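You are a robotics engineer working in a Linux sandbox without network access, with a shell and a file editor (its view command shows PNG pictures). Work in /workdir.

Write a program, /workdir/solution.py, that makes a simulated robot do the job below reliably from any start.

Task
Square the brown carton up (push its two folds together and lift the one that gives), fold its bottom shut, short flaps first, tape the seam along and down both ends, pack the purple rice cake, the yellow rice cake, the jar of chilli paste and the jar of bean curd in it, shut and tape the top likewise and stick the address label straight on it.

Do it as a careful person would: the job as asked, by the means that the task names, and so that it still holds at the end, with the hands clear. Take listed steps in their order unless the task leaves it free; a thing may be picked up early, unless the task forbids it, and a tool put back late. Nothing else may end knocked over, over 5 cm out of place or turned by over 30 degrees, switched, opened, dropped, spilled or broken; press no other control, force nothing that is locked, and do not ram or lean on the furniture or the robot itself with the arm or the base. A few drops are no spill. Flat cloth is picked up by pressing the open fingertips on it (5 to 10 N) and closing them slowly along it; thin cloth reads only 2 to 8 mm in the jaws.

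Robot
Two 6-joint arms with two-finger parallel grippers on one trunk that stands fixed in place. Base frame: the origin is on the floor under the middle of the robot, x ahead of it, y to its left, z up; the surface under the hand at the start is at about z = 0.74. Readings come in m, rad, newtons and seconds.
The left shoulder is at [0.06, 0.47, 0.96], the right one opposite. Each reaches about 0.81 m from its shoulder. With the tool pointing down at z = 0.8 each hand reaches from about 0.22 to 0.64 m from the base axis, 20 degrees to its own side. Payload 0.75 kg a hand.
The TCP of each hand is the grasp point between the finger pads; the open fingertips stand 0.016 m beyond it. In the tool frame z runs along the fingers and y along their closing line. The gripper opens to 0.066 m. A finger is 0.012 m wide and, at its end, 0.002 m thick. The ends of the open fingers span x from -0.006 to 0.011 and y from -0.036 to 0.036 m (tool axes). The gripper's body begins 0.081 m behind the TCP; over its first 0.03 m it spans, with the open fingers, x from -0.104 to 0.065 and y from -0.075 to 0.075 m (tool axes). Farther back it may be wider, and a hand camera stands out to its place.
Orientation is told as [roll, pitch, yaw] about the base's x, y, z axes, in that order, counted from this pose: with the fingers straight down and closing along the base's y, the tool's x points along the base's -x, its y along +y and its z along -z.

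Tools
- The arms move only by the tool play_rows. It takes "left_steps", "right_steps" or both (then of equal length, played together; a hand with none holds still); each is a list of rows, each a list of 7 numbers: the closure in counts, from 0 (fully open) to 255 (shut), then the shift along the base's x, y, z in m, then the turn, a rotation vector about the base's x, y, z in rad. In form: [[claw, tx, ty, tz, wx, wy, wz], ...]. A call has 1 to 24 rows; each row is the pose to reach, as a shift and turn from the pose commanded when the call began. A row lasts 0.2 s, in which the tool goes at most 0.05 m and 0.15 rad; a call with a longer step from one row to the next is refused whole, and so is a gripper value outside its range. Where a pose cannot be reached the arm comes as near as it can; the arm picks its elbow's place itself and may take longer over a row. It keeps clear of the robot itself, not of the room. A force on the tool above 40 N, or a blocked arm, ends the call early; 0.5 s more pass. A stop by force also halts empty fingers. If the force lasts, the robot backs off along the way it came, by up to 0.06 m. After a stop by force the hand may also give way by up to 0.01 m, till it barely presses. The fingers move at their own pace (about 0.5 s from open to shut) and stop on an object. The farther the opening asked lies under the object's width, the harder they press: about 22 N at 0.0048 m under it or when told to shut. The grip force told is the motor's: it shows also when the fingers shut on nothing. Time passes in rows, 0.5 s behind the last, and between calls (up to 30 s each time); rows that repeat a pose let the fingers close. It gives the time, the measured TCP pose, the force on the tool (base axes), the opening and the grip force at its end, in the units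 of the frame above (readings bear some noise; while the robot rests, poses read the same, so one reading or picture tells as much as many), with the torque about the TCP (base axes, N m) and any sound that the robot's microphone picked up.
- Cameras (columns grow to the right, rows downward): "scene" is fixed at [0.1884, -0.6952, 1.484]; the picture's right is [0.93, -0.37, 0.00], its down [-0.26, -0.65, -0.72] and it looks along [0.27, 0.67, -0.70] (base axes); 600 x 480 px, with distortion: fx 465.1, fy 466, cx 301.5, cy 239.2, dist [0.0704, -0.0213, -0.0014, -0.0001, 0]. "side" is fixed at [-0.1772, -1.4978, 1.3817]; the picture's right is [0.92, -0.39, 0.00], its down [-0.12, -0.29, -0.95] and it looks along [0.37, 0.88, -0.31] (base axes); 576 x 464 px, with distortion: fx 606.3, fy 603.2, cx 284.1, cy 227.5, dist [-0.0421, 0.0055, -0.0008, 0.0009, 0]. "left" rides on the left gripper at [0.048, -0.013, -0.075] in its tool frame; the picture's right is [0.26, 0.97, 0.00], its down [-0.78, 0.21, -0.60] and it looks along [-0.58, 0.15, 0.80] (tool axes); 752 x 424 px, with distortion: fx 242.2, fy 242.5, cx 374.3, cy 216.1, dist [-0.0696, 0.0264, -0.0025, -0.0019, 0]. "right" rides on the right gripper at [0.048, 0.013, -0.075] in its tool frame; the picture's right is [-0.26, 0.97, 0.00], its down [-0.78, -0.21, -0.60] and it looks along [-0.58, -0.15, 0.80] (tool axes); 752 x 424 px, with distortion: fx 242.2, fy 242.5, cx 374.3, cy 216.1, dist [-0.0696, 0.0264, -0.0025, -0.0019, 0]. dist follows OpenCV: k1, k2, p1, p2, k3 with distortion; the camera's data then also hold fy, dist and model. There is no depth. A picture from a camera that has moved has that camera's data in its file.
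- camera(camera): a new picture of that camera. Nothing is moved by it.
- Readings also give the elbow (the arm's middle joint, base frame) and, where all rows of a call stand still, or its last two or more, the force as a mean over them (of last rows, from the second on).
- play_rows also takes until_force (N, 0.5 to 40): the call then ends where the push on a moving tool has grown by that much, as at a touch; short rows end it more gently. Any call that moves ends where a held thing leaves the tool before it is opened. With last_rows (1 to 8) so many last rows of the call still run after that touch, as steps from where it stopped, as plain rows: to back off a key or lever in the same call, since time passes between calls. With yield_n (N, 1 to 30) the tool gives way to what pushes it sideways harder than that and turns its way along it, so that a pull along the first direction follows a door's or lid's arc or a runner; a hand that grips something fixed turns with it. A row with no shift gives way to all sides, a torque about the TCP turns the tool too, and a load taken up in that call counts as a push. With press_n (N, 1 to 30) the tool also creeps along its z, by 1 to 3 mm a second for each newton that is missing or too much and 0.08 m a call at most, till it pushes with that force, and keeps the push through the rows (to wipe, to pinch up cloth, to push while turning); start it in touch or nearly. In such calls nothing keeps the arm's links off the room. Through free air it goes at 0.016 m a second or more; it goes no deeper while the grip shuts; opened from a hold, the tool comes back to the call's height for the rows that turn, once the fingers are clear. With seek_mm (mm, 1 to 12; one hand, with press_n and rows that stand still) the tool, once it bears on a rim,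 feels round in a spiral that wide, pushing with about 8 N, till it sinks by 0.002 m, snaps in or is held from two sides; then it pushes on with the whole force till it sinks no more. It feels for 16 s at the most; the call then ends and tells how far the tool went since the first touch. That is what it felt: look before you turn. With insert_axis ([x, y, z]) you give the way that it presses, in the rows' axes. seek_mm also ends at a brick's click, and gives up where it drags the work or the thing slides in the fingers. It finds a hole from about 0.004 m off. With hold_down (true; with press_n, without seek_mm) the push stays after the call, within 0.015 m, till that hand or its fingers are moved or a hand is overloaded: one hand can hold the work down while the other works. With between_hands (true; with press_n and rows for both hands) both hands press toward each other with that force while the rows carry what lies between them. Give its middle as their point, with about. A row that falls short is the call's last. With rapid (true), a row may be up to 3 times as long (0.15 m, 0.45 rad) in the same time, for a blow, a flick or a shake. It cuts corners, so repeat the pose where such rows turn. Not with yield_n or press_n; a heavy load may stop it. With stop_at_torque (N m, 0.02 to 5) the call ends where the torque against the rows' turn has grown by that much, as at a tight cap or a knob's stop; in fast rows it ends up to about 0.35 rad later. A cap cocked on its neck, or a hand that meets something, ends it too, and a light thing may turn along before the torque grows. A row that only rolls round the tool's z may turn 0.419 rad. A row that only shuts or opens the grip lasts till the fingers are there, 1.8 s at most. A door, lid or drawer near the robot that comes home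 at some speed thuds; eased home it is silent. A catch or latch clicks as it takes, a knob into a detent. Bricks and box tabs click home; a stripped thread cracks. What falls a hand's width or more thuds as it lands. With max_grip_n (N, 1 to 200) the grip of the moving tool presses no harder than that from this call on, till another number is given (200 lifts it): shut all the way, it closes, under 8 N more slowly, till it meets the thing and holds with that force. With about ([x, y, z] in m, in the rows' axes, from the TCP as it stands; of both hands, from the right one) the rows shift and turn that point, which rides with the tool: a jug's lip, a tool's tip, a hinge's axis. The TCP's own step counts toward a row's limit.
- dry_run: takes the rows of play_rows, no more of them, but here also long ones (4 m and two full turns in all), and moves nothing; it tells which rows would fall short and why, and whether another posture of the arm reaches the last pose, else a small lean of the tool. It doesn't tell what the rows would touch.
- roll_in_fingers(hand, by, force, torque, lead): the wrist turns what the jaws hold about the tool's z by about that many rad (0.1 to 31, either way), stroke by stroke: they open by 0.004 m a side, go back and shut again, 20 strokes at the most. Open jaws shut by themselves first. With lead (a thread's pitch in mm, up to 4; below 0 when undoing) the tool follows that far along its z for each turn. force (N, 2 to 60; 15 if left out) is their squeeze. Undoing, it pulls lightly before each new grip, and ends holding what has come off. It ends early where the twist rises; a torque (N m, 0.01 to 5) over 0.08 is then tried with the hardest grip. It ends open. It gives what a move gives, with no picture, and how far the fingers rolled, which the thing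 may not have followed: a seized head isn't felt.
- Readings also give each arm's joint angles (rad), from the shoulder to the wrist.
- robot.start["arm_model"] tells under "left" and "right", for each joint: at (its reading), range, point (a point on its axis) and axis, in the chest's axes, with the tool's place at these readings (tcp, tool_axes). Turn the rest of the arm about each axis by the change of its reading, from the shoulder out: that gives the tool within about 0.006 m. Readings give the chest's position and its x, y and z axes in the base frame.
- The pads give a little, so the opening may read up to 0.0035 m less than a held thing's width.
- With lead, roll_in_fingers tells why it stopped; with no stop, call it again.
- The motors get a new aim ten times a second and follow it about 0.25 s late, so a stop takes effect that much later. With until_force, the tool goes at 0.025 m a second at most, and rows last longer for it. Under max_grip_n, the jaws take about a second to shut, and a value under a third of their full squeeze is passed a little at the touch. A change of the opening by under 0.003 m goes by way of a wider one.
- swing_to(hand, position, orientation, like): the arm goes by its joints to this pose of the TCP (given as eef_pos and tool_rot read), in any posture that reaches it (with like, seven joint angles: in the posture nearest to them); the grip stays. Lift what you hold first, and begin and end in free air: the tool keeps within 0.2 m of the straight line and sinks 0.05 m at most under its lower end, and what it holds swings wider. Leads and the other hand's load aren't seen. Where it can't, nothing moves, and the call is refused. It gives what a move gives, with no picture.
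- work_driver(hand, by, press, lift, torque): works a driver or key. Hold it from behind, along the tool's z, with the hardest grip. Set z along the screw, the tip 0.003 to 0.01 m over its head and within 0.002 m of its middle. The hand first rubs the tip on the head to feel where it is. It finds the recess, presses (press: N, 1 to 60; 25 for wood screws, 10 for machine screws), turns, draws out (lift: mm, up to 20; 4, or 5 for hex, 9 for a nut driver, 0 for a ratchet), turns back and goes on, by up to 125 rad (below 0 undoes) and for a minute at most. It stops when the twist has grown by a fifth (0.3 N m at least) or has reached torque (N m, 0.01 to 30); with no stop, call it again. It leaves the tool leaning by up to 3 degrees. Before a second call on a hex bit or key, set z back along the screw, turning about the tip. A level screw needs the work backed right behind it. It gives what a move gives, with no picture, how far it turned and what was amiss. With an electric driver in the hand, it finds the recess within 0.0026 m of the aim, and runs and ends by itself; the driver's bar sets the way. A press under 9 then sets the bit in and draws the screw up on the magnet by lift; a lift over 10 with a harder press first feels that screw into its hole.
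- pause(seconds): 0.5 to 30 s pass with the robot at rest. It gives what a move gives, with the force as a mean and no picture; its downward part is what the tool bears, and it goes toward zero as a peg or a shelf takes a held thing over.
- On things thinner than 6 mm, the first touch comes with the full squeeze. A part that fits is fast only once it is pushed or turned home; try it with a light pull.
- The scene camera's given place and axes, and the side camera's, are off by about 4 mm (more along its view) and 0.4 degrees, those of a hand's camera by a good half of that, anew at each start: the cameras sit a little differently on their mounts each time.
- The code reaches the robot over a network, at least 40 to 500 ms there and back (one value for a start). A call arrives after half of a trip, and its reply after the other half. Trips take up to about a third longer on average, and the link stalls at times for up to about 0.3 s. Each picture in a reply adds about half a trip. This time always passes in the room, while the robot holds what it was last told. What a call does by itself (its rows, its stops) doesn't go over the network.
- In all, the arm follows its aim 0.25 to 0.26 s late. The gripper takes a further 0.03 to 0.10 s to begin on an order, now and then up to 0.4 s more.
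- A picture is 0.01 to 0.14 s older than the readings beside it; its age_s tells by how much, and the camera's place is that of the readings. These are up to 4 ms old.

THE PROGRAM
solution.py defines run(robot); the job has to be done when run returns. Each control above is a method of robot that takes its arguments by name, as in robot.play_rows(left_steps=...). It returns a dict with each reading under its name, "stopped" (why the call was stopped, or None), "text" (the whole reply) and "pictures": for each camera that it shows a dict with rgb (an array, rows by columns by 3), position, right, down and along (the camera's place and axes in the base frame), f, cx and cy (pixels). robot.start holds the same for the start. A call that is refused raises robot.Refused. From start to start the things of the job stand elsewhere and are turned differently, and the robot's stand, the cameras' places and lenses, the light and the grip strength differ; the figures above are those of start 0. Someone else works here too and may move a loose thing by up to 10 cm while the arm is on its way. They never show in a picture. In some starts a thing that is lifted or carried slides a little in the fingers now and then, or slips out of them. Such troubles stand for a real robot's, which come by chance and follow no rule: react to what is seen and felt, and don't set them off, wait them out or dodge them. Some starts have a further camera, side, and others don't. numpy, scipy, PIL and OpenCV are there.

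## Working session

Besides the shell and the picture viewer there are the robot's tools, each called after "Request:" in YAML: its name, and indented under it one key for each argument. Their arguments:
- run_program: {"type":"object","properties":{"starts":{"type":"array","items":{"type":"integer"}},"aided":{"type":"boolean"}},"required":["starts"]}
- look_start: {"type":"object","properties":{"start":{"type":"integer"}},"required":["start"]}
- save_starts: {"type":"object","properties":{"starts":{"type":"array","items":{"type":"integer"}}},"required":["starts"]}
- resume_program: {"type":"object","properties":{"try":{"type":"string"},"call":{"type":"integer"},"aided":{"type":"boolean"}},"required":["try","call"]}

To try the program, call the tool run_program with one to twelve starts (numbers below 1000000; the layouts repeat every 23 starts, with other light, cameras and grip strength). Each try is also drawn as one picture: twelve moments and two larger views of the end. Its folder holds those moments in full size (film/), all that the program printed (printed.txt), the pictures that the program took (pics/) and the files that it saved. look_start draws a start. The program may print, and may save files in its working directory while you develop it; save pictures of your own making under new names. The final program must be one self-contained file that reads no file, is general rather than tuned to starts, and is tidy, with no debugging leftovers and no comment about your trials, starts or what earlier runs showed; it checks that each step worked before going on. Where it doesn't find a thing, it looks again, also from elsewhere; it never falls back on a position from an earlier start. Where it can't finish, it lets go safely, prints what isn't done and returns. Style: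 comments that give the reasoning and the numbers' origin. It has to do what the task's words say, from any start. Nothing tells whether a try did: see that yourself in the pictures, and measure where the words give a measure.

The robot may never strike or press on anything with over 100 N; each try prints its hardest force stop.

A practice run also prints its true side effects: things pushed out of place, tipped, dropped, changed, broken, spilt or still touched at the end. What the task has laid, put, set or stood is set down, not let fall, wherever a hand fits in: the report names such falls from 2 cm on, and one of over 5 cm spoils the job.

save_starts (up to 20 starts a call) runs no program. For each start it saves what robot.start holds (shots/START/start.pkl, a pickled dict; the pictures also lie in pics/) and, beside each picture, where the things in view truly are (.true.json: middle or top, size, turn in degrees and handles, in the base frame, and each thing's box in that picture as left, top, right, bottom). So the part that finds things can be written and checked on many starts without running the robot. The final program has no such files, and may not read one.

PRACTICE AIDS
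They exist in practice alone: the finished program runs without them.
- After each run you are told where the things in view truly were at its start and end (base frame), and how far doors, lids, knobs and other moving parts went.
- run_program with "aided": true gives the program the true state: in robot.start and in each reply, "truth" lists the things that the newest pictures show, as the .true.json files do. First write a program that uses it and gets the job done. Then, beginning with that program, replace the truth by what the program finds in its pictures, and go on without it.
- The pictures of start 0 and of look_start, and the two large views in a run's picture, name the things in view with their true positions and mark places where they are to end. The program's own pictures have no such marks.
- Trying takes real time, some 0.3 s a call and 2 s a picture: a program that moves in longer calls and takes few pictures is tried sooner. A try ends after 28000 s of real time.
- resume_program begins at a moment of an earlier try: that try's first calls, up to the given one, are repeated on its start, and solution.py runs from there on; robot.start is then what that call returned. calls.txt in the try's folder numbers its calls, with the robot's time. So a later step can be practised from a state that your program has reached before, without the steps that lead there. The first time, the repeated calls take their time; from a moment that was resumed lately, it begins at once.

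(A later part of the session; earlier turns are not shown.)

```bash
cd /workdir; cat src/fold.py src/pack.py
```

```text
from square import *

# ---------------------------------------------------------------- folding flaps
# A crease springs back: held for some seconds at an angle, a flap comes to rest at 0.8 of it less 24 degrees.
# The long flaps pass only over short ones that lie level, so those are bent far into the carton.


def on_flap(carton, inward, angle, radius, R, point, force=0.0, gap=None, aside=0.0):
    """A tool point on the outside of the short flap that folds along `inward`."""
    c, s = cos_sin(angle)
    outside = Z * s - inward * c
    hinge = carton.at(0, aside, -0.005) - inward * LENGTH / 2
    return Way(hinge + (inward * s + Z * c) * radius + outside * 0.003, R, point, -outside * force, gap)


def on_short_flap(carton, inward, angle, force=0.0, flipped=False):
    """Fingertips that follow a short flap down into the carton, bearing first with one corner, then the other."""
    side = 1 if flipped else -1
    corners = (0.008, -0.006) if flipped else (-0.006, 0.008)
    return on_flap(carton, inward, angle, 0.06, frame(lean(inward, np.interp(angle, [60, 150], [32, 3])), inward * side),
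                   vec(np.interp(angle, [60, 120], corners), 0, 0.016), force, 0.01)


# The fingertips' way with a long flap: (inward from the wall, above the rim, push inward, push down).
LONG_FLAP_WAY = ((0, 0.066, 2, 0), (0.018, 0.064, 4, 1), (0.033, 0.058, 4, 1.5), (0.047, 0.048, 3, 2.5),
                 (0.058, 0.033, 2, 3.5), (0.064, 0.017, 1, 4), (0.066, 0, 0, 6))


def on_long_flap(carton, arm, inside, height, across=0.0, down=0.0):
    """Open fingers, well apart along the flap so that the carton does not turn.

    Each hand has that side up, and leans so far, as keeps its wrist's joints away from their ends."""
    inward = -carton.place.v * arm.side
    leans, corner = ((44, 35), HEEL) if arm.side > 0 else ((34, 28), TOE)
    return Way(carton.at(-0.035, 0, height + 0.002) + inward * (inside - WIDTH / 2 - 0.002),
               frame(lean(inward, np.interp(inside, [0.02, 0.06], leans)), Z * arm.side), corner, inward * across - Z * down, 0.06)


def fold_long_flaps(w, *arms):
    """These hands fold the long flaps on their sides and keep them down."""
    carton = w.carton
    outside = {arm: min(0.062 * cos_sin(carton.long[int(arm is w.left)])[1], 0) - 0.022 for arm in arms}
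    w.travel({arm: on_long_flap(carton, arm, outside[arm] - 0.01, 0.085) for arm in arms})
    w.go({arm: on_long_flap(carton, arm, outside[arm], 0.062) for arm in arms}, within=0.003)
    for stages in (LONG_FLAP_WAY[:2], LONG_FLAP_WAY[2:3], LONG_FLAP_WAY[3:4], LONG_FLAP_WAY[4:]):
        went = w.move({arm: [on_long_flap(carton, arm, *stage) for stage in stages] for arm in arms}, step=0.011)
        if not went or max(np.linalg.norm(arm.behind()) for arm in arms) > 0.024:
            raise Failed("a long flap jams on a short one")


def leave_long_flaps(w):
    w.robot.pause(seconds=7)
    w.go({arm: [on_long_flap(w.carton, arm, *stage[:2]) for stage in LONG_FLAP_WAY[-2:1:-1]]
          + [on_long_flap(w.carton, arm, -0.03, 0.08)] for arm in w.arms})
    w.expect(short=(90, 90), long=(50, 50))


def drag_by_flap(w, goal, distance=0.015, degrees=5):
    """Bring the open carton this near to its place, by the long flap on its right."""
    carton, right = w.carton, w.right
    for _ in range(3):
        start = carton.place
        if start.near(goal, distance, degrees):
            return

        def pinch(place, up=0.0, gap=None):
            along = -lean(-place.v, carton.long[0])
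            return Way(place.at(0.03, -WIDTH / 2, carton.rim) + along * (FLAP - 0.022 + up), frame(-along, place.u), gap=gap)

        w.travel({right: pinch(start, 0.06, 0.04)})
        w.go({right: pinch(start)}, within=0.002)
        w.grip(right, 0.0)
        w.move({right: [pinch(start.toward(goal, t)) for t in np.linspace(0, 1, 9)]}, step=0.02)
        w.grip(right, 0.04)
        w.go({right: pinch(goal, 0.06)})
        w.expect(place=goal)
        w.see_carton()
    if not carton.place.near(goal, distance + 0.01, degrees + 3):
        raise Failed("the carton could not be brought to its place")


def spread_long_flaps(w):
    """Bend the long flaps outward, so that a hand's rail passes between them and the short flaps cannot catch on them.

    The hands push from within as each other's mirror image; otherwise the light carton would turn or go out of square."""
    carton = w.carton
    drag_by_flap(w, w.plan.packing)
    u, v = carton.place.u, carton.place.v

    def inside(angle, force=0.0, up=0.0):
        c, s = cos_sin(angle)
        return {arm: Way(carton.at(-0.05, arm.side * (WIDTH / 2 - 0.006), up - BOARD) + (Z * c + out * s) * 0.068,
                         frame(lean(unit(u / 2 - out), 9), turn(Z, roll) @ -out), FINGERTIP, (out * c - Z * s) * force, 0.0)
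                for arm, roll in zip(w.arms, (0, -30)) for out in [v * arm.side]}

    start = -10 - max(*carton.long, 0)
    w.travel(inside(start, 0, 0.045))
    w.go(inside(start), within=0.003)
    w.move([inside(angle, 2) for angle in (0, 20, 40, 60)], step=0.01, hold=10)
    w.go([inside(30, 0, 0.02), inside(30, 0, 0.05)])
    w.expect(long=(-25, -25))
    w.see_carton()


def bend_short_flaps(w):
    """Both hands bend the short flaps far into the empty carton. Returns whether they got there."""
    carton = w.carton

    def short_flaps(angle, force=0.0):
        return {arm: on_short_flap(carton, carton.place.u * arm.side, angle, force, flipped=True) for arm in w.arms}

    first = min(*carton.short, 0) - 20
    w.travel({arm: way.moved(Z * 0.06 - carton.place.u * arm.side * 0.02, gap=0.01) for arm, way in short_flaps(first - 5).items()})
    w.go(short_flaps(first), within=0.003)
    for angles in ((-10, 10, 30), (40, 50, 60, 70), (80, 90, 100, 110, 120), (130, 140), (150, 157)):
        w.go([short_flaps(angle, 3) for angle in angles], step=0.02)
        bent = max(np.linalg.norm(arm.behind()) for arm in w.arms) < 0.014
        if not bent:
            break
    w.robot.pause(seconds=7 if bent else 0.5)
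    w.move([short_flaps(angle) for angle in range(angles[-1], min(angles[-1] - 1, 59), -10)], step=0.02)
    w.go({arm: arm.goal.moved(Z * 0.08) for arm in w.arms})
    return bent


def fold_bottom(w):
    for _ in range(4):
        w.see_carton()
        if max(w.carton.long) > -12:
            spread_long_flaps(w)
        drag_by_flap(w, w.plan.standing, 0.025, 10)
        if bend_short_flaps(w):
            break
    else:
        raise Failed("the short flaps do not go down")
    w.expect(short=(90, 90))
    w.see_carton()
    drag_by_flap(w, w.plan.taping)
    fold_long_flaps(w, *w.arms)
    leave_long_flaps(w)


def fold_top(w):
    """The goods leave room to overbend only the near short flap; the right hand holds the far one down.

    It stands astride the right long flap, so its outer finger also keeps the carton from sliding."""
    carton, (left, right) = w.carton, w.arms
    w.see_carton()
    u = carton.place.u
    astride = turn(u, 20) @ frame(lean(-u, 40), -Z)

    def short_flaps(angle, force=0.0):
        """On its way down the outer finger keeps 0.015 m from the wall, and the hand's body outside the long flap's end."""
        finger = vec(np.interp(angle, [30, 70], [-0.006, 0.008]), -FULL_OPENING / 2, 0.016)
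        radius = min(0.062, inside / cos_sin(max(angle, 1))[1])
        return {left: on_short_flap(carton, u, angle, force),
                right: on_flap(carton, -u, angle, radius, astride, finger, force * 0.062 / radius,
                               FULL_OPENING, np.interp(angle, [40, 90], [-0.062, -0.041]))}

    inside = 0.044
    w.travel({arm: way.moved(Z * 0.04, gap=way.gap) for arm, way in short_flaps(-20).items()})
    w.go(short_flaps(-20), within=0.003)
    w.move([short_flaps(angle, 2) for angle in range(0, 41, 10)], step=0.02)
    for inside in (0.044, 0.034, 0.026):
        w.go([short_flaps(angle, 3) for angle in range(50, 101, 10)], step=0.02)
        if right.behind()[2] > -0.016:
            break
        w.go([short_flaps(angle, 2) for angle in (70, 45)], step=0.02)
    else:
        raise Failed("the far short flap does not go down")
    w.move({right: right.goal.moved(carton.place.v * 0.011)}, step=0.005)
    # The cakes stop the near flap at about 146 degrees.
    w.move({left: [on_short_flap(carton, u, angle, 3) for angle in range(105, 156, 10)]}, step=0.02)
    w.robot.pause(seconds=10)
    w.move({left: [on_short_flap(carton, u, angle) for angle in range(135, 59, -15)]}, step=0.02)
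    w.expect(short=(90, 90))
    fold_long_flaps(w, left)
    leaving = right.goal.moved(push=Z * 0)
    w.go({right: [leaving.moved(carton.place.axes @ offset) for offset in (vec(0.02, -0.02, 0.02), vec(0.07, -0.04, 0.06))]})
    w.expect(long=(carton.long[0], 90))
    fold_long_flaps(w, right)
    leave_long_flaps(w)


def turn_over(w):
    """Clamp the carton between the open left fingers, which roll it over, and the right fingertips as a pivot."""
    carton, (left, right) = w.carton, w.arms
    start, end = carton.place, w.plan.packing
    # The clamp sits at the carton's centre of weight, this far from its bottom.
    depth = 0.085

    def clamp(t, force=9.0, out=0.0, up=0.0):
        c, s = cos_sin(180 * t)
        place = start.toward(end, t)
        # Half-way, with the left hand level, the carton is swung to where that wrist is not stretched.
        v = place.moved(yaw=(-10 - place.yaw) * s).v
        at = place.at(z=np.interp(t, [0, 1], [UPSIDE_DOWN - depth, depth]) + up)
        half = WIDTH / 2 + 0.002 + out
        return {left: Way(at + v * (half + 0.007 * abs(cos_sin(42 * c)[1])), turn(v, -20 - 180 * t) @ frame(lean(-v, 90 - 42 * c), Z),
                          (0.002, 0, 0.016), -v * force, FULL_OPENING),
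                right: Way(at - v * half, frame(lean(turn(Z, 20) @ v, 60), Z), (0.008, 0, 0.016), v * force, 0.0)}

    w.travel(clamp(0, 0, 0.04, 0.1))
    w.go(clamp(0, 0, 0.015), within=0.002)
    w.move(clamp(0), step=0.005)
    w.move([clamp(t, up=0.03 + 0.065 * abs(cos_sin(180 * t)[1]) ** 0.5) for t in (0, 0.05, *np.arange(1, 11) / 10)], step=0.015)
    w.move(clamp(1, up=-0.002), step=0.008)
    w.go([clamp(1, 0, 0.02), clamp(1, 0, 0.04, 0.04)])
    w.expect(place=end, rim=UPRIGHT, short=(0, 0), long=(0, 0))
    w.see_carton()
    drag_by_flap(w, end)
from fold import *

# ---------------------------------------------------------------- packing


def put_in(w, thing, side):
    """Cakes lie side by side at the near end, jars stand at the far end; `side` is -1 or 1."""
    left, place = w.left, w.carton.place
    u, pitch = place.u, packing_pitch(thing)
    # The hand turns or rolls a little, which keeps its rail in the middle of the opening.
    if is_jar(thing):
        R, at, slant = turn(u, side * 7) @ turn(Z, side * 20) @ frame(lean(u, pitch), -u), place.at(0.068, side * 0.031, 0.049), 0.025
    else:
        R, at, slant = turn(u, side * 13) @ frame(lean(u, pitch), -u), place.at(-0.03, side * 0.029, 0.033), 0
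    over = Way(place.at(-0.02, 0, 0.245), frame(lean(u, 26), -u))
    entry, low = Way(at - u * slant + Z * 0.12, R), Way(at - u * slant * 0.4 + Z * 0.04, R)
    w.travel({left: over}, pace=0.7)
    w.go({left: entry}, within=0.003)
    w.move({left: [low, Way(at, R)]}, step=0.01)
    if left.behind()[2] < -0.02:
        w.go({left: [entry, over]}, step=0.02)
        raise Failed("the %s does not go down into the carton" % thing.name)
    left.empty()
    w.grip(left, 0.062)
    thing.place = Place(*at[:2], place.yaw)
    w.move({left: [low, entry, over]}, step=0.02)


def pack(w):
    carton = w.carton

    def packed(thing):
        return np.all(np.abs(carton.place.local(thing.place.centre)[:2]) < (LENGTH / 2, WIDTH / 2))

    if max(carton.long) > -15:
        spread_long_flaps(w)
    w.rest(w.right)
    for thing, side in zip(w.goods, (-1, 1, -1, 1)):
        if not packed(thing):
            pitch = packing_pitch(thing)
            if best_grasp(w, w.room, thing, thing.place, (pitch,))[1] < 0.004:
                move_aside(w, thing)
            pick(w, thing, (pitch,))
            put_in(w, thing, side)
        w.room.drop(thing.name)
    views = w.stand_back(carton.at())
    w.see_carton(views)
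    for thing in w.goods:
        if not thing.search(views, w.alike(thing), 0.06) and w.find(thing, views) and not packed(thing):
            raise Failed("the %s lies outside the carton" % thing.name)
```

```bash
cd /workdir; cat src/goods.py src/label.py
```

```text
from eyes import *

# ---------------------------------------------------------------- where the work is done


def beside_the_folds(w, flat, height=0.0):
    """Fingertips that stand ready to squeeze the flat carton from both sides."""
    return {arm: Way(flat.at(-arm.side * (FLAT[0] / 2 + 0.012), 0, height), frame(lean(inward, tilt), -inward), TOE, gap=0.03)
            for arm, tilt in zip(w.arms, (6, 15)) for inward in [flat.u * arm.side]}


class Plan:
    """The carton's places during the job.

    They lie where both arms reach with bent wrists, and as far to the right as the feeder demands.
    For taping the seam runs at a slant, so that the gun passes the arms' plate at its near end."""

    def __init__(self, w):
        feeder, neighbours = feeder_shape(w.feeder.place), Room()
        fixed = [part for thing in (w.feeder, w.gun, w.leaflet) if thing.place for part in thing.shape(thing.place)]
        neighbours.put("fixed", fixed)
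        self.gun = None

        def first_clear(places, margin):
            gaps = [min(separation([place.box((LENGTH, WIDTH, UPSIDE_DOWN))], feeder), margin) for place in places]
            return places[int(np.argmax(gaps))]

        def flat_fits(place):
            """Both hands have to get in beside the folds; apart from that, the usual place is best."""
            gaps = [neighbours.room_for(arm, [arm.eased(way)]) for arm, way in beside_the_folds(w, place).items()]
            unusual = np.linalg.norm((place.values - (0.445, -0.13, -90)) * (2, 1, 0.006))
            return min(*gaps, separation(flat_shape(place), fixed) - 0.005, 0.011) - 0.05 * unusual

        shifts = np.arange(0, 0.071, 0.005)
        self.flat = max(itertools.starmap(Place, itertools.product((0.42, 0.432, 0.445), np.arange(-0.22, -0.07, 0.0075), (-100, -95, -90, -85))),
                        key=flat_fits)
        self.squared = first_clear([Place(0.437, -0.12 - shift, -90) for shift in shifts], 0.135)
        self.standing = first_clear([Place(0.39, -0.08 - shift, -90) for shift in shifts], 0.06)
        self.taping = first_clear([Place(0.382 - shift / 5, -0.07 - shift, -31 - 50 * shift) for shift in shifts], 0.05)
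        self.packing = first_clear([Place(0.4 - shift / 5, -0.025 - shift, -32 - 100 * shift) for shift in shifts], 0.035)

    def kept_free(self, flat):
        """The space that the carton and the left hand beside it need, the flat carton's way included."""
        return [np.vstack(flat_shape(flat) + flat_shape(self.flat)), self.flat.box((0.08, 0.09, 0.1), u=-FLAT[0] / 2),
                self.squared.box((0.24, 0.12, 0.1), u=-LENGTH / 2), self.standing.box((LENGTH + 0.04, WIDTH + 0.04, 0.1)),
                *(place.box((LENGTH + 0.04, WIDTH + 0.05, 0.1)) for place in (self.taping, self.packing))]


# ---------------------------------------------------------------- the goods

def is_jar(thing):
    return thing.shape is jar_shape


class Grasp:
    """The left hand's fingers astride one of the goods, leaning by `pitch` toward the heading `yaw`."""

    def __init__(self, thing, place, yaw, pitch):
        self.yaw, self.pitch = yaw, pitch
        toward = turn(Z, yaw) @ X
        # A cake is held beyond its middle, so that the hand stays clear of the carton's near end.
        at = place.at(z=0.04) if is_jar(thing) else place.at(z=0.021) + toward * 0.012
        self.way = Way(at, frame(lean(toward, pitch), -toward), gap=FULL_OPENING)

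    def back(self, distance):
        return self.way.moved(-self.way.R[:, 2] * distance, gap=FULL_OPENING)


def packing_pitch(thing):
    """The lean that lets the hand's body pass over the carton's flaps while the thing stands level in it."""
    return 30 if is_jar(thing) else 15


def best_grasp(w, room, thing, place, pitches):
    """The grasp with the most room round the hand, and that room."""
    outward = heading(place.centre - w.left.shoulder)
    best = (-np.inf, None, -1.0)
    for pitch in pitches:
        for yaw in outward + np.arange(-120, 121, 10) if is_jar(thing) else (place.yaw, place.yaw + 180):
            grasp = Grasp(thing, place, yaw, pitch)
            ways = [grasp.back(distance) for distance in (0, 0.03, 0.07)] + [grasp.way.moved(Z * 0.05)]
            clear = room.room_for(w.left, ways, [thing.name])
            score = min(clear, 0.015) - 1e-5 * abs(wrap(yaw - outward)) - 1e-4 * abs(pitch - pitches[0])
            best = max(best, (score, grasp, clear), key=lambda entry: entry[0])
    return best[1:]


def room_when_packed(w, thing, place):
    """The room round the hand that takes the thing from this place when the carton stands open."""
    room = w.room.plus("carton", carton_shape(w.plan.packing, UPRIGHT, (0, 0), (-30, -30)))
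    for gone in (w.flat, *w.goods[:w.goods.index(thing)]):
        room.drop(gone.name)
    return best_grasp(w, room, thing, place, (packing_pitch(thing),))[1]


def pick(w, thing, pitches):
    """Take one of the goods, after a last look from just in front of it. Returns the grasp."""
    left = w.left
    for count in range(5):
        planned = thing.place
        grasp, clear = best_grasp(w, w.room, thing, planned, pitches)
        # The hand's model is some millimetres too large; after a second look a tight grasp is tried too.
        if clear < (-0.012 if count else -0.004):
            w.find_again(thing, left)
            continue
        w.travel({left: grasp.back(0.07)})
        if not w.find(thing, [w.view("left", left)], 0.05, left):
            w.find_again(thing, left)
            continue
        if not thing.place.near(planned, 0.025, 180 if is_jar(thing) else 15):
            continue
        turned = 0 if is_jar(thing) else wrap(thing.place.yaw - planned.yaw, 180)
        grasp = Grasp(thing, thing.place, grasp.yaw + turned, grasp.pitch)
        w.go({left: grasp.back(0.05)}, within=0.002)
        if w.move({left: grasp.way}, step=0.015) and left.behind() @ grasp.way.R[:, 2] < 0.01:
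            w.grip(left, 0.0)
            if 0.042 < left.width < 0.058:
                points = (thing.shape(thing.place)[0][::3] - grasp.way.p) @ grasp.way.R
                left.carry(thing, 2.2, points.mean(axis=0), points)
                w.room.drop(thing.name)
                w.go({left: grasp.way.moved(Z * 0.05)}, step=0.02)
                return grasp
            w.grip(left, FULL_OPENING)
        w.go({left: grasp.back(0.07)})
    raise Failed("the %s could not be gripped" % thing.name)


def free_spot(w, thing, pitch):
    """A place on the table, out of the way, from which the thing can be packed later; and the grasp there."""
    busy = w.plan.kept_free(w.flat.place or w.plan.flat)
    others = [part for other in (*w.goods, w.feeder) if other is not thing and other.place for part in other.shape(other.place)]
    crowd = Room().plus("others", others).plus("work", busy)
    spots = []
    for x, y, yaw in itertools.product(np.arange(0.3, 0.65, 0.02), np.arange(0.14, 0.62, 0.02), (0,) if is_jar(thing) else range(-90, 90, 30)):
        place = Place(x, y, yaw)
        points = thing.shape(place)[0]
        if w.on_table(points) > 0.03:
            spots.append((min(crowd.distance(points).min(), 0.045) - 0.03 * np.hypot(x - 0.42, y - 0.3), place))
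    for _, place in sorted(spots, key=lambda spot: -spot[0])[:300]:
        grasp, clear = best_grasp(w, w.room, thing, place, (pitch,))
        if clear > 0.012 and room_when_packed(w, thing, place) > 0.018:
            return place, grasp
    raise Failed("there is no room to set the %s down" % thing.name)


def set_aside(w, thing, pitch):
    """Set what the left hand holds down on a free spot."""
    left = w.left
    place, grasp = free_spot(w, thing, pitch)
    w.travel({left: grasp.way.moved(Z * 0.05)}, pace=0.7)
    w.move({left: grasp.way.moved(-Z * 0.001)}, step=0.012)
    left.empty()
    w.grip(left, FULL_OPENING)
    w.note(thing, place)
    w.go({left: grasp.back(0.07)})


def move_aside(w, thing):
    first = packing_pitch(thing)
    set_aside(w, thing, pick(w, thing, (first, 15, 0, -15, -30, 40, 50, 60)).pitch)


def clear_the_place(w):
    """Goods that would be in the carton's way, or out of reach beside it, go further left; the freest first."""
    w.plan = w.plan or Plan(w)
    busy = w.plan.kept_free(w.flat.place)
    for _ in range(2 * len(w.goods)):
        in_the_way = [thing for thing in w.goods if separation(thing.shape(thing.place), busy) < 0.008
                      or room_when_packed(w, thing, thing.place) < 0.008]
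        if not in_the_way:
            return
        move_aside(w, max(in_the_way, key=lambda thing: best_grasp(w, w.room, thing, thing.place, (15, -15))[1]))
    raise Failed("the goods could not be cleared away")
from tape import *

# ---------------------------------------------------------------- the label


def pinching(along, pitch=30):
    """The left fingers one above the other, pointing along the label and so many degrees down."""
    return frame(lean(along, 90 - pitch), -np.cross(Z, along))


def take_label(w):
    """Pinch the end that overhangs the feeder and peel the label up."""
    left, feeder = w.left, w.feeder
    for _ in range(4):
        planned = feeder.place
        w.travel({left: w.gaze(left, planned.at(z=FEEDER[2]), planned.u, 15, 0.13)})
        if not w.find(feeder, [w.view("left", left)], 0.05, left):
            w.find_again(feeder, left)
        elif feeder.place.near(planned, 0.035, 20):
            break
    u = feeder.place.u
    pinch = Way(feeder.place.at(0.004 - LABEL[0] / 2, 0, FEEDER[2] + 0.009), pinching(u), gap=0.03)
    w.travel({left: pinch.moved(Z * 0.06 - u * 0.03, gap=0.03)})
    w.go({left: pinch.moved(-u * 0.026)}, within=0.002)
    w.go({left: pinch}, within=0.002)
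    w.grip(left, 0.0)
    w.move({left: [pinch.moved(Z * up - u * back) for up, back in ((0.02, 0.005), (0.05, 0.02), (0.16, 0.04))]}, step=0.009)


def see_label(w, shape, spread, views):
    """Fit the label against the shut carton; None if it does not show."""
    values = np.zeros(len(spread))
    views = w.align_on_carton(views, shape(*values))
    for _ in range(2):
        fit = Fit(shape, 0 * values, spread, outlines_of(views, shape(*values), (LIGHT,), (), True, (BROWN, ORANGE, GREEN), 0.02), aligned=True)
        values = fit.values
    return values if fit.support > 40 and fit.agreement > 0.6 else None


def stick_label(w):
    """Lay the hanging label along the middle of the left long flap, far end first, and press it on."""
    carton, (left, right) = w.carton, w.arms
    take_label(w)
    u, v, aside = carton.place.u, carton.place.v, 0.04
    twist, shift = np.eye(3), 0.0

    def holding(x, z, gap=None):
        """Higher up the hand is flatter, which keeps its last joint within range."""
        return Way(carton.at(x, aside + shift, z + 0.001), twist @ pinching(carton.place.u, np.interp(z, [0.04, 0.09], [30, 21])), gap=gap)

    def hanging(du, dv, dz, yaw, roll, *droops):
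        """The label bends at its thirds; beyond the fingers it droops from their 21 degrees to about 46."""
        axes = carton.place.axes @ turn(Z, yaw) @ turn(X, roll)
        spine = np.cumsum([np.zeros(3)] + [lean(X, 90 - pitch) * LABEL[0] / 3 for pitch in vec(21, 40, 46) + (0, *droops)], axis=0)
        return [carton.at(du - 0.027, aside + dv, dz + 0.0925) + np.vstack([spine + Y * side * LABEL[1] / 2 for side in (-1, 1)]) @ axes.T]

    def lying(du, dv, yaw):
        return [carton.place.moved(du, aside + dv, yaw).box(LABEL, z=carton.rim + BOARD / 2)]

    def pressing(x, z, force=0.0, y=0.0):
        return Way(carton.at(x, aside + y, z + 0.001), frame(lean(v, 15), -v), HEEL, -Z * force, 0.03)

    def press(x):
        w.go({right: [pressing(x, 0.03), pressing(x, 0.01)]})
        w.move({right: pressing(x, 0, 8)}, step=0.005, hold=2)

    w.travel({left: holding(-0.023, 0.11)}, pace=0.6)
    w.go({left: holding(-0.023, 0.09)}, within=0.002)
    seen = False
    for toward in (0.8, 0.5, 0.8):
        w.travel({right: w.gaze(right, carton.at(0.01, 0.02, 0.03), v - u * toward, 20, 0.13)})
        error = see_label(w, hanging, (0.008, 0.01, 0.008, 6, 4, 8, 8), w.look(right))
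        if error is not None:
            seen, shift, twist = True, shift - error[1], turn(u, -error[4]) @ turn(Z, -error[3]) @ twist
            w.go({left: holding(-0.023, 0.09)}, within=0.002)
            if abs(error[1]) < 0.003 and abs(error[3]) < 2:
                break
    if not seen:
        raise Failed("the label is not in the fingers")
    w.travel({right: pressing(0.04, 0.09, y=-0.04)})
    w.go({left: [holding(x, z) for x, z in ((-0.025, 0.069), (-0.033, 0.056), (-0.042, 0.04), (-0.048, 0.018))]}, step=0.006)
    press(0.035)
    w.grip(left, 0.015)
    w.move({left: holding(-0.085, 0.025)}, step=0.006)
    w.go({left: holding(-0.12, 0.09)})
    for x in (0, -0.03):
        w.go({right: right.goal.moved(Z * 0.02, push=Z * 0)})
        press(x)
    w.go({right: [pressing(-0.03, 0.03), pressing(-0.03, 0.09, y=-0.03)]})
    laid = see_label(w, lying, (0.02, 0.01, 8), w.stand_back(carton.at()))
    w.rest(left, right)
    if laid is None:
        raise Failed("the label does not show on the carton")
```

```bash
cd /workdir; cat src/tape.py; cat dev/stub.py dev/stages.py dev/build.py
```

```text
from pack import *

# ---------------------------------------------------------------- taping

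# The fingers take the gun's handle here, leaning toward the roller; once lifted it droops between the
# pads until the handle's end rests against the hand.
GRIP_ON_GUN, PICK_LEANS, HELD_LEAN = vec(-0.05, HANDLE[1], 0), (34, 42), 54


def way_up_from(w, place):
    """Way points from the grasp on the lying gun upward, 0.02 m apart.

    The hand leans further as it rises, which keeps its wrist bent and the drooping gun level.
    The forearm cannot quite make half a turn, so the hand may have to stand a little askew."""
    first = np.interp(place.centre[0], [0.43, 0.52], PICK_LEANS)
    for askew in (0, 3, -3, 6, -6, 9, -9, 12, -12, 15, -15):
        ways = [Way(place.at(GRIP_ON_GUN[0] + 4 * up ** 2, GRIP_ON_GUN[1], GUN_HEIGHT + up),
                    turn(Z, askew) @ place.axes @ frame(lean(X, first + 200 * up), X)) for up in np.arange(6) * 0.02]
        try:
            if np.abs(np.diff([w.right.posture(way, 0.13) for way in ways], axis=0)).max() < 0.5:
                return ways
        except Failed:
            continue
    raise Failed("the gun lies out of reach")


def hanging(w):
    """The gun with its nose down in front of the shoulder: on the way through here it never lies on its back."""
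    return {w.right: Way(*w.right.fk(np.radians([5, 15, 65, 35, 75, -35]))[:2])}


def take_gun(w):
    gun, right = w.gun, w.right
    for _ in range(6):
        planned = gun.place
        ways = way_up_from(w, planned)
        w.travel({right: ways[4].moved(gap=0.06)})
        if not w.find(gun, [w.view("right", right)], 0.15, right):
            w.find_again(gun, right)
        if not gun.place.near(planned, 0.015, 6):
            continue
        w.go({right: way_up_from(w, gun.place)[2].moved(Z * 0.01)}, within=0.002)
        if not w.find(gun, [w.view("right", right)], 0.03, right):
            continue
        ways = way_up_from(w, gun.place)
        w.go({right: ways[2]}, within=0.002)
        if w.move({right: ways[1]}, step=0.01) and right.behind()[2] > -0.008 and w.move({right: ways[0]}, step=0.01):
            w.move({right: ways[0].moved(gap=0.0)}, hold=4, max_grip_n=10)
            if 0.017 < right.width < 0.027:
                # It goes back to where it was first taken from, as this hand's readings tell that.
                w.plan.gun = w.plan.gun or gun.place
                in_hand = frame(lean(X, HELD_LEAN), X)
                points = np.vstack([part[::5] for part in GUN[1:]])
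                right.carry(gun, 4.5, (vec(0.035, -0.01, 0) - GRIP_ON_GUN) @ in_hand, (points - GRIP_ON_GUN) @ in_hand)
                w.room.drop(gun.name)
                w.go({right: ways[1:]}, step=0.015)
                w.grip(right, 0.0, max_grip_n=200)
                w.travel(hanging(w), pace=0.7)
                return
            w.grip(right, 0.06)
        w.go({right: ways[2:]})
    raise Failed("the gun could not be gripped")


def put_gun_back(w):
    """Its drooping nose meets the table first, which turns it level again."""
    right, ways = w.right, way_up_from(w, w.plan.gun)
    w.travel(hanging(w), pace=0.7)
    w.travel({right: ways[-1]}, pace=0.7)
    w.move({right: ways[::-1]}, step=0.01)
    right.empty()
    w.grip(right, 0.06)
    w.note(w.gun, w.plan.gun)
    w.go({right: ways[1:5]})


class Stroke:
    """The gun's way along the seam toward the robot, told as that of its roller.

    x counts from the carton's middle along the stroke, z from its top; `lean` is how far the handle leads."""

    def __init__(self, carton):
        self.carton = carton
        self.in_hand = frame(lean(X, HELD_LEAN), X)
        self.roller = (ROLLER - GRIP_ON_GUN) @ self.in_hand

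    def way(self, x, z, lean, push=0.0, down=0.0):
        c, s = cos_sin(lean)
        u = self.carton.place.u
        nose, blade = u * s - Z * c, Z * s + u * c
        R, force = np.column_stack([nose, blade, np.cross(nose, blade)]) @ self.in_hand, -u * push - Z * down
        # The pads give, so the gun turns back under the push, by a radian for 18 N m.
        axle = self.in_hand[2]
        give = axle * (np.cross(self.roller, -force @ R) @ axle) / 18
        return Way(self.carton.at(-x, 0, z), R, rot(give) @ self.roller, force)

    def align(self, w, rolling=False):
        """Measure where the roller truly is against the carton; returns by how much it was off.

        While it rolls on the top, its height is known."""
        right, behind = w.right, (GREEN, LIGHT, CREAM)
        roller, axes, seam = right.point(right.goal.point), right.R @ self.in_hand.T, self.carton.place.axes
        if rolling:
            roller[2] = self.carton.at(z=ROLLER_RADIUS + 0.001)[2]

        def gun(*error):
            return [roller + seam @ error[:3] + (points - ROLLER) @ (rot(error[3:]) @ axes).T for points in GUN[:4]]

        error = np.zeros(6)
        views = w.align_on_carton(w.look(w.left), gun(*error), behind)
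        box = carton_shape(self.carton.place, self.carton.rim + BOARD / 2)
        for _ in range(2):
            fit = Fit(gun, np.zeros(6), (0.015, 0.02, 0.002 if rolling else 0.015) + (0.06,) * 3,
                      outlines_of(views, gun(*error), (RED, ORANGE), box, behind=behind, slack=0.04), aligned=True)
            error = fit.values
        if fit.support < 40:
            raise Failed("the gun does not show")
        error = error[:3] * (1, 1, not rolling)
        self.roller = self.roller + seam @ error @ right.R
        return np.linalg.norm(error * (0.5, 1, 1))


def gap_between_flaps(view, carton):
    """How far to the side the gap between the raised long flaps lies; 0 if it does not show.

    Their cut edges show the corrugation, so they are two lines of high contrast some 0.035 m apart."""
    contrast = cv2.GaussianBlur(np.hypot(*np.gradient(view.light)), (0, 0), 1.5)
    u, v = np.meshgrid(np.linspace(-0.115, 0.03, 40), np.arange(-60, 61) * 0.001)
    best = (0.05, 0.0)
    for slant in np.linspace(-0.09, 0.09, 13):
        points = np.stack([u, v + slant * (u + 0.08), 0 * u + FLAP * cos_sin(np.mean(carton.long))[0]], axis=-1)
        lines = np.median(view.sample(contrast, carton.at() + points @ carton.place.axes.T), axis=1)
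        for width in range(24, 50):
            pairs = np.minimum(lines[:-width], lines[width:])
            best = max(best, (pairs.max(), v[pairs.argmax(), 0] + width * 0.0005))
    return best[1]


def draw_tape(w):
    """One strip up the far wall, along the seam and down the near wall, while the left hand holds the carton.

    The tape sticks where the roller bears with some 4 N; the joints' friction takes a part of each push."""
    carton, (left, right) = w.carton, w.arms
    stroke = Stroke(carton)
    way, u, v = stroke.way, carton.place.u, carton.place.v
    wall, top = LENGTH / 2 + BOARD / 2 + ROLLER_RADIUS, ROLLER_RADIUS + 0.002

    def on_both_flaps(aside, height):
        return Way(carton.at(-0.08, aside, height + 0.003), frame(lean(u, 42), -Z), HEEL, gap=FULL_OPENING)

    def behind_the_gun(aside, height):
        return Way(carton.at(0.02, aside, height + 0.003), frame(lean(unit(u * 0.6 - v), 38), Z), TOE, gap=FULL_OPENING)

    def holding(brace=0.0):
        """The left hand's push, with a part against that of the roller."""
        return u * brace - Z * 13

    def hold(way):
        """The last step goes down, so that the joints' friction adds to the push."""
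        w.bear({left: way.moved(push=-Z * 9)}, 0.025)
        w.move({left: left.goal.moved(-Z * 0.002, push=holding())})

    def lay_far_wall():
        """The gun leans far back, so that its plate clears the rim even where it gives in the fingers."""
        w.go({right: [way(-wall - 0.028, -0.01, -10), way(-wall - 0.022, -0.048, -24)]}, within=0.003)
        w.move({left: left.goal.moved(push=holding(4))})
        far = w.bear({right: way(-wall, -0.048, -24, 8)}, 0.045)[right] - wall
        for z in (-0.036, -0.025, -0.014, -0.003):
            w.move({right: way(far, z, -23, 8)}, step=0.006)
        w.move({right: way(far, 0.018, -20, 6)}, step=0.007)
        w.move({right: way(far, 0.04, -10), left: left.goal.moved(push=holding())}, step=0.01)

    def lay_top():
        """The gun stays upright over its roller, so that the push does not twist it in the fingers.

        The roller goes out to both edges from within, where it cannot catch on the rim."""
        for _ in range(3):
            w.go({right: way(-0.085, 0.035, 12)})
            level = top - w.bear({right: way(-0.085, top, 12, 0, 11)}, 0.03)[right]
            if stroke.align(w, rolling=True) < 0.008:
                break
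        w.move({right: [way(-0.128, level, 12, 0, 11), way(-0.128, level + 0.015, 12), way(-0.095, level + 0.01, 12)]}, step=0.008)
        w.move({right: [way(-0.095, level, 12, 0, 11), way(-0.065, level, 14, 1, 11)]}, step=0.008)
        w.go({left: [on_both_flaps(0, 0.03), on_both_flaps(0.15, 0.05)]})
        w.move({right: way(0.075, level, 18, 1, 11)}, step=0.01)
        w.travel({left: behind_the_gun(0.105, 0.05)})
        w.go({left: behind_the_gun(0.055, 0.02)})
        hold(behind_the_gun(0.055, 0))
        w.move({right: [way(0.124, level, 20, 1, 11), way(0.115, level + 0.018, 22)]}, step=0.008)

    def lay_near_wall():
        """The handle leads as far as the arms' plate allows, so that the roll clears the rim; tipping the
        gun back onto its blade cuts the tape. The left fingers hold in line with the push.

        Under the push the roller lies up to 0.025 m lower than it reads, so it first rolls up until it is surely past the rim."""
        steep = next((angle for angle in (64, 61, 58, 55) if w.room.room_for(right, [way(wall, -0.05, angle).moved(gap=0.022)], ["carton"]) > 0), 52)
        w.go({right: way(0.085, top + 0.025, steep)})
        rim = -w.bear({right: way(0.085, top, steep, 0, 6)}, 0.035)[right]
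        w.move({right: [way(x, rim + z, steep) for x, z in ((0.085, top + 0.012), (wall + 0.022, top + 0.006), (wall + 0.022, -0.015))]}, step=0.012)
        w.go({left: [behind_the_gun(0.055, 0.02), behind_the_gun(0, 0.02)]})
        hold(behind_the_gun(0, 0))
        w.move({left: left.goal.moved(push=holding(-3))})
        near = wall - w.bear({right: way(wall, rim - 0.015, steep, -7)}, 0.045)[right]
        w.move({right: [way(near, rim + 0.02, steep, -7), way(near + 0.015, rim + 0.025, steep), way(near + 0.015, rim - 0.015, steep)]}, step=0.007)
        w.move({right: [way(near, rim + z, steep, -8) for z in (-0.015, -0.05)]}, step=0.006)
        w.move({right: way(near, rim - 0.048, 31, -7)}, step=0.01)
        w.move({right: [way(near + 0.015, rim - 0.045, 30), way(near + 0.025, 0.05, 30)]}, step=0.01)

    # A finger has to land on each flap; the carton then centres itself under them.
    w.travel({left: on_both_flaps(0, 0.09)})
    aside = gap_between_flaps(w.view("left", left), carton) if max(carton.long) < 70 else 0.0
    w.go({left: on_both_flaps(aside, 0.062)}, within=0.002)
    w.move({left: on_both_flaps(aside, 0.03).moved(push=-Z * 5)}, step=0.01)
    hold(on_both_flaps(aside, 0))
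    w.expect(long=(90, 90))
    w.travel({right: way(-wall - 0.03, 0.035, 8)}, pace=0.7)
    for _ in range(3):
        w.go({right: way(-wall - 0.03, 0.035, 8)}, within=0.003)
        if stroke.align(w) < 0.012:
            break
    lay_far_wall()
    lay_top()
    lay_near_wall()
    w.go({right: way(0.1, 0.1, 25).moved(-v * 0.15), left: behind_the_gun(0.055, 0.08)})


def bare_spots(w):
    """The places (u, z) on the seam and down both ends where the pictures show card instead of tape."""
    carton = w.carton
    u, v = carton.place.u, carton.place.v
    views = w.stand_back(carton.at())
    w.see_carton(views, long=(90, 52))
    if min(carton.long) < 70:
        raise Failed("the tape does not hold the flaps down")
    w.travel({w.left: w.gaze(w.left, carton.at(-LENGTH / 2), u - v * 0.6, 25, 0.17),
              w.right: w.gaze(w.right, carton.at(LENGTH / 2), v - u * 0.75, 30, 0.16)})
    views += w.look(*w.arms)[1:]
    views = [Fit(carton.shape, carton.values, (0.001, 0.001) + (0.3,) * 6,
                 outlines_of([view], carton.shape(*carton.values), (BROWN, ORANGE), gun_shape(w.gun.place))).corrected(view)
             for view in views]
    spots = [(x, BOARD / 2, Z) for x in np.arange(-0.11, 0.111, 0.02)]
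    spots += [(end * (LENGTH + BOARD) / 2, z, u * end) for end in (-1, 1) for z in (-0.012, -0.03, -0.046)]
    bare = []
    for x, z, normal in spots:
        # Tape is redder and less blue than the card on either side of it, where it does not glare.
        points, votes = vec(*[carton.at(x, y, z) for y in (-0.055, -0.045, 0.045, 0.055, -0.012, -0.007, 0.007, 0.012)]), 0.0
        for view in views:
            toward = view.position - points[-1]
            card = view.sample(view.shows(BROWN, ORANGE), points, False)
            if unit(toward) @ normal > 0.25 and card[:4].sum() >= 2 and card[4:].sum() >= 3:
                warmth = view.sample(view.shade, points) @ vec(1, -1)
                more = np.median(warmth[4:][card[4:]]) - np.median(warmth[:4][card[:4]])
                votes += (1.5 if more > 0.15 else -1 if abs(more) < 0.07 else 0) * (unit(toward) @ normal) / np.linalg.norm(toward)
        if votes < 0:
            bare.append((x, z))
    return bare


def tape_shut(w):
    w.see_carton(long=(52, 90))
    take_gun(w)
    draw_tape(w)
    put_gun_back(w)
    if bare_spots(w):
        raise Failed("the tape leaves a part of the seam bare")
import sys; sys.path.insert(0,'/workdir/dev')
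from watch import *
def run(robot):
    watch()
    run_stages(robot,STAGES,Worker)
from harness import *
from job import *
STAGES=[('survey',Worker.survey),('clear',clear_the_place),('square',square_up),('stand',stand_on_its_top),('bottom',fold_bottom),('tape1',tape_shut),
        ('over',turn_over),('pack',pack),('top',fold_top),('tape2',tape_shut),('label',stick_label)]
#!/usr/bin/env python3
"""concatenate src/ into one file"""
import re,sys
order='core sight room motion eyes goods square fold pack tape label job'.split()
head=open('/workdir/src/header.txt').read()
body=[]
for n in order:
    s=open('/workdir/src/%s.py'%n).read()
    s=re.sub(r'^from (%s) import \*\n'%'|'.join(order),'',s,flags=re.M)
    s=re.sub(r'^.*# dev\n','',s,flags=re.M)
    body.append(s.strip('\n'))
out=head+'\n\n\n'.join(body)+'\n'
open(sys.argv[1] if len(sys.argv)>1 else '/workdir/solution.py','w').write(out)
print(len(out.split('\n')),'lines')
```

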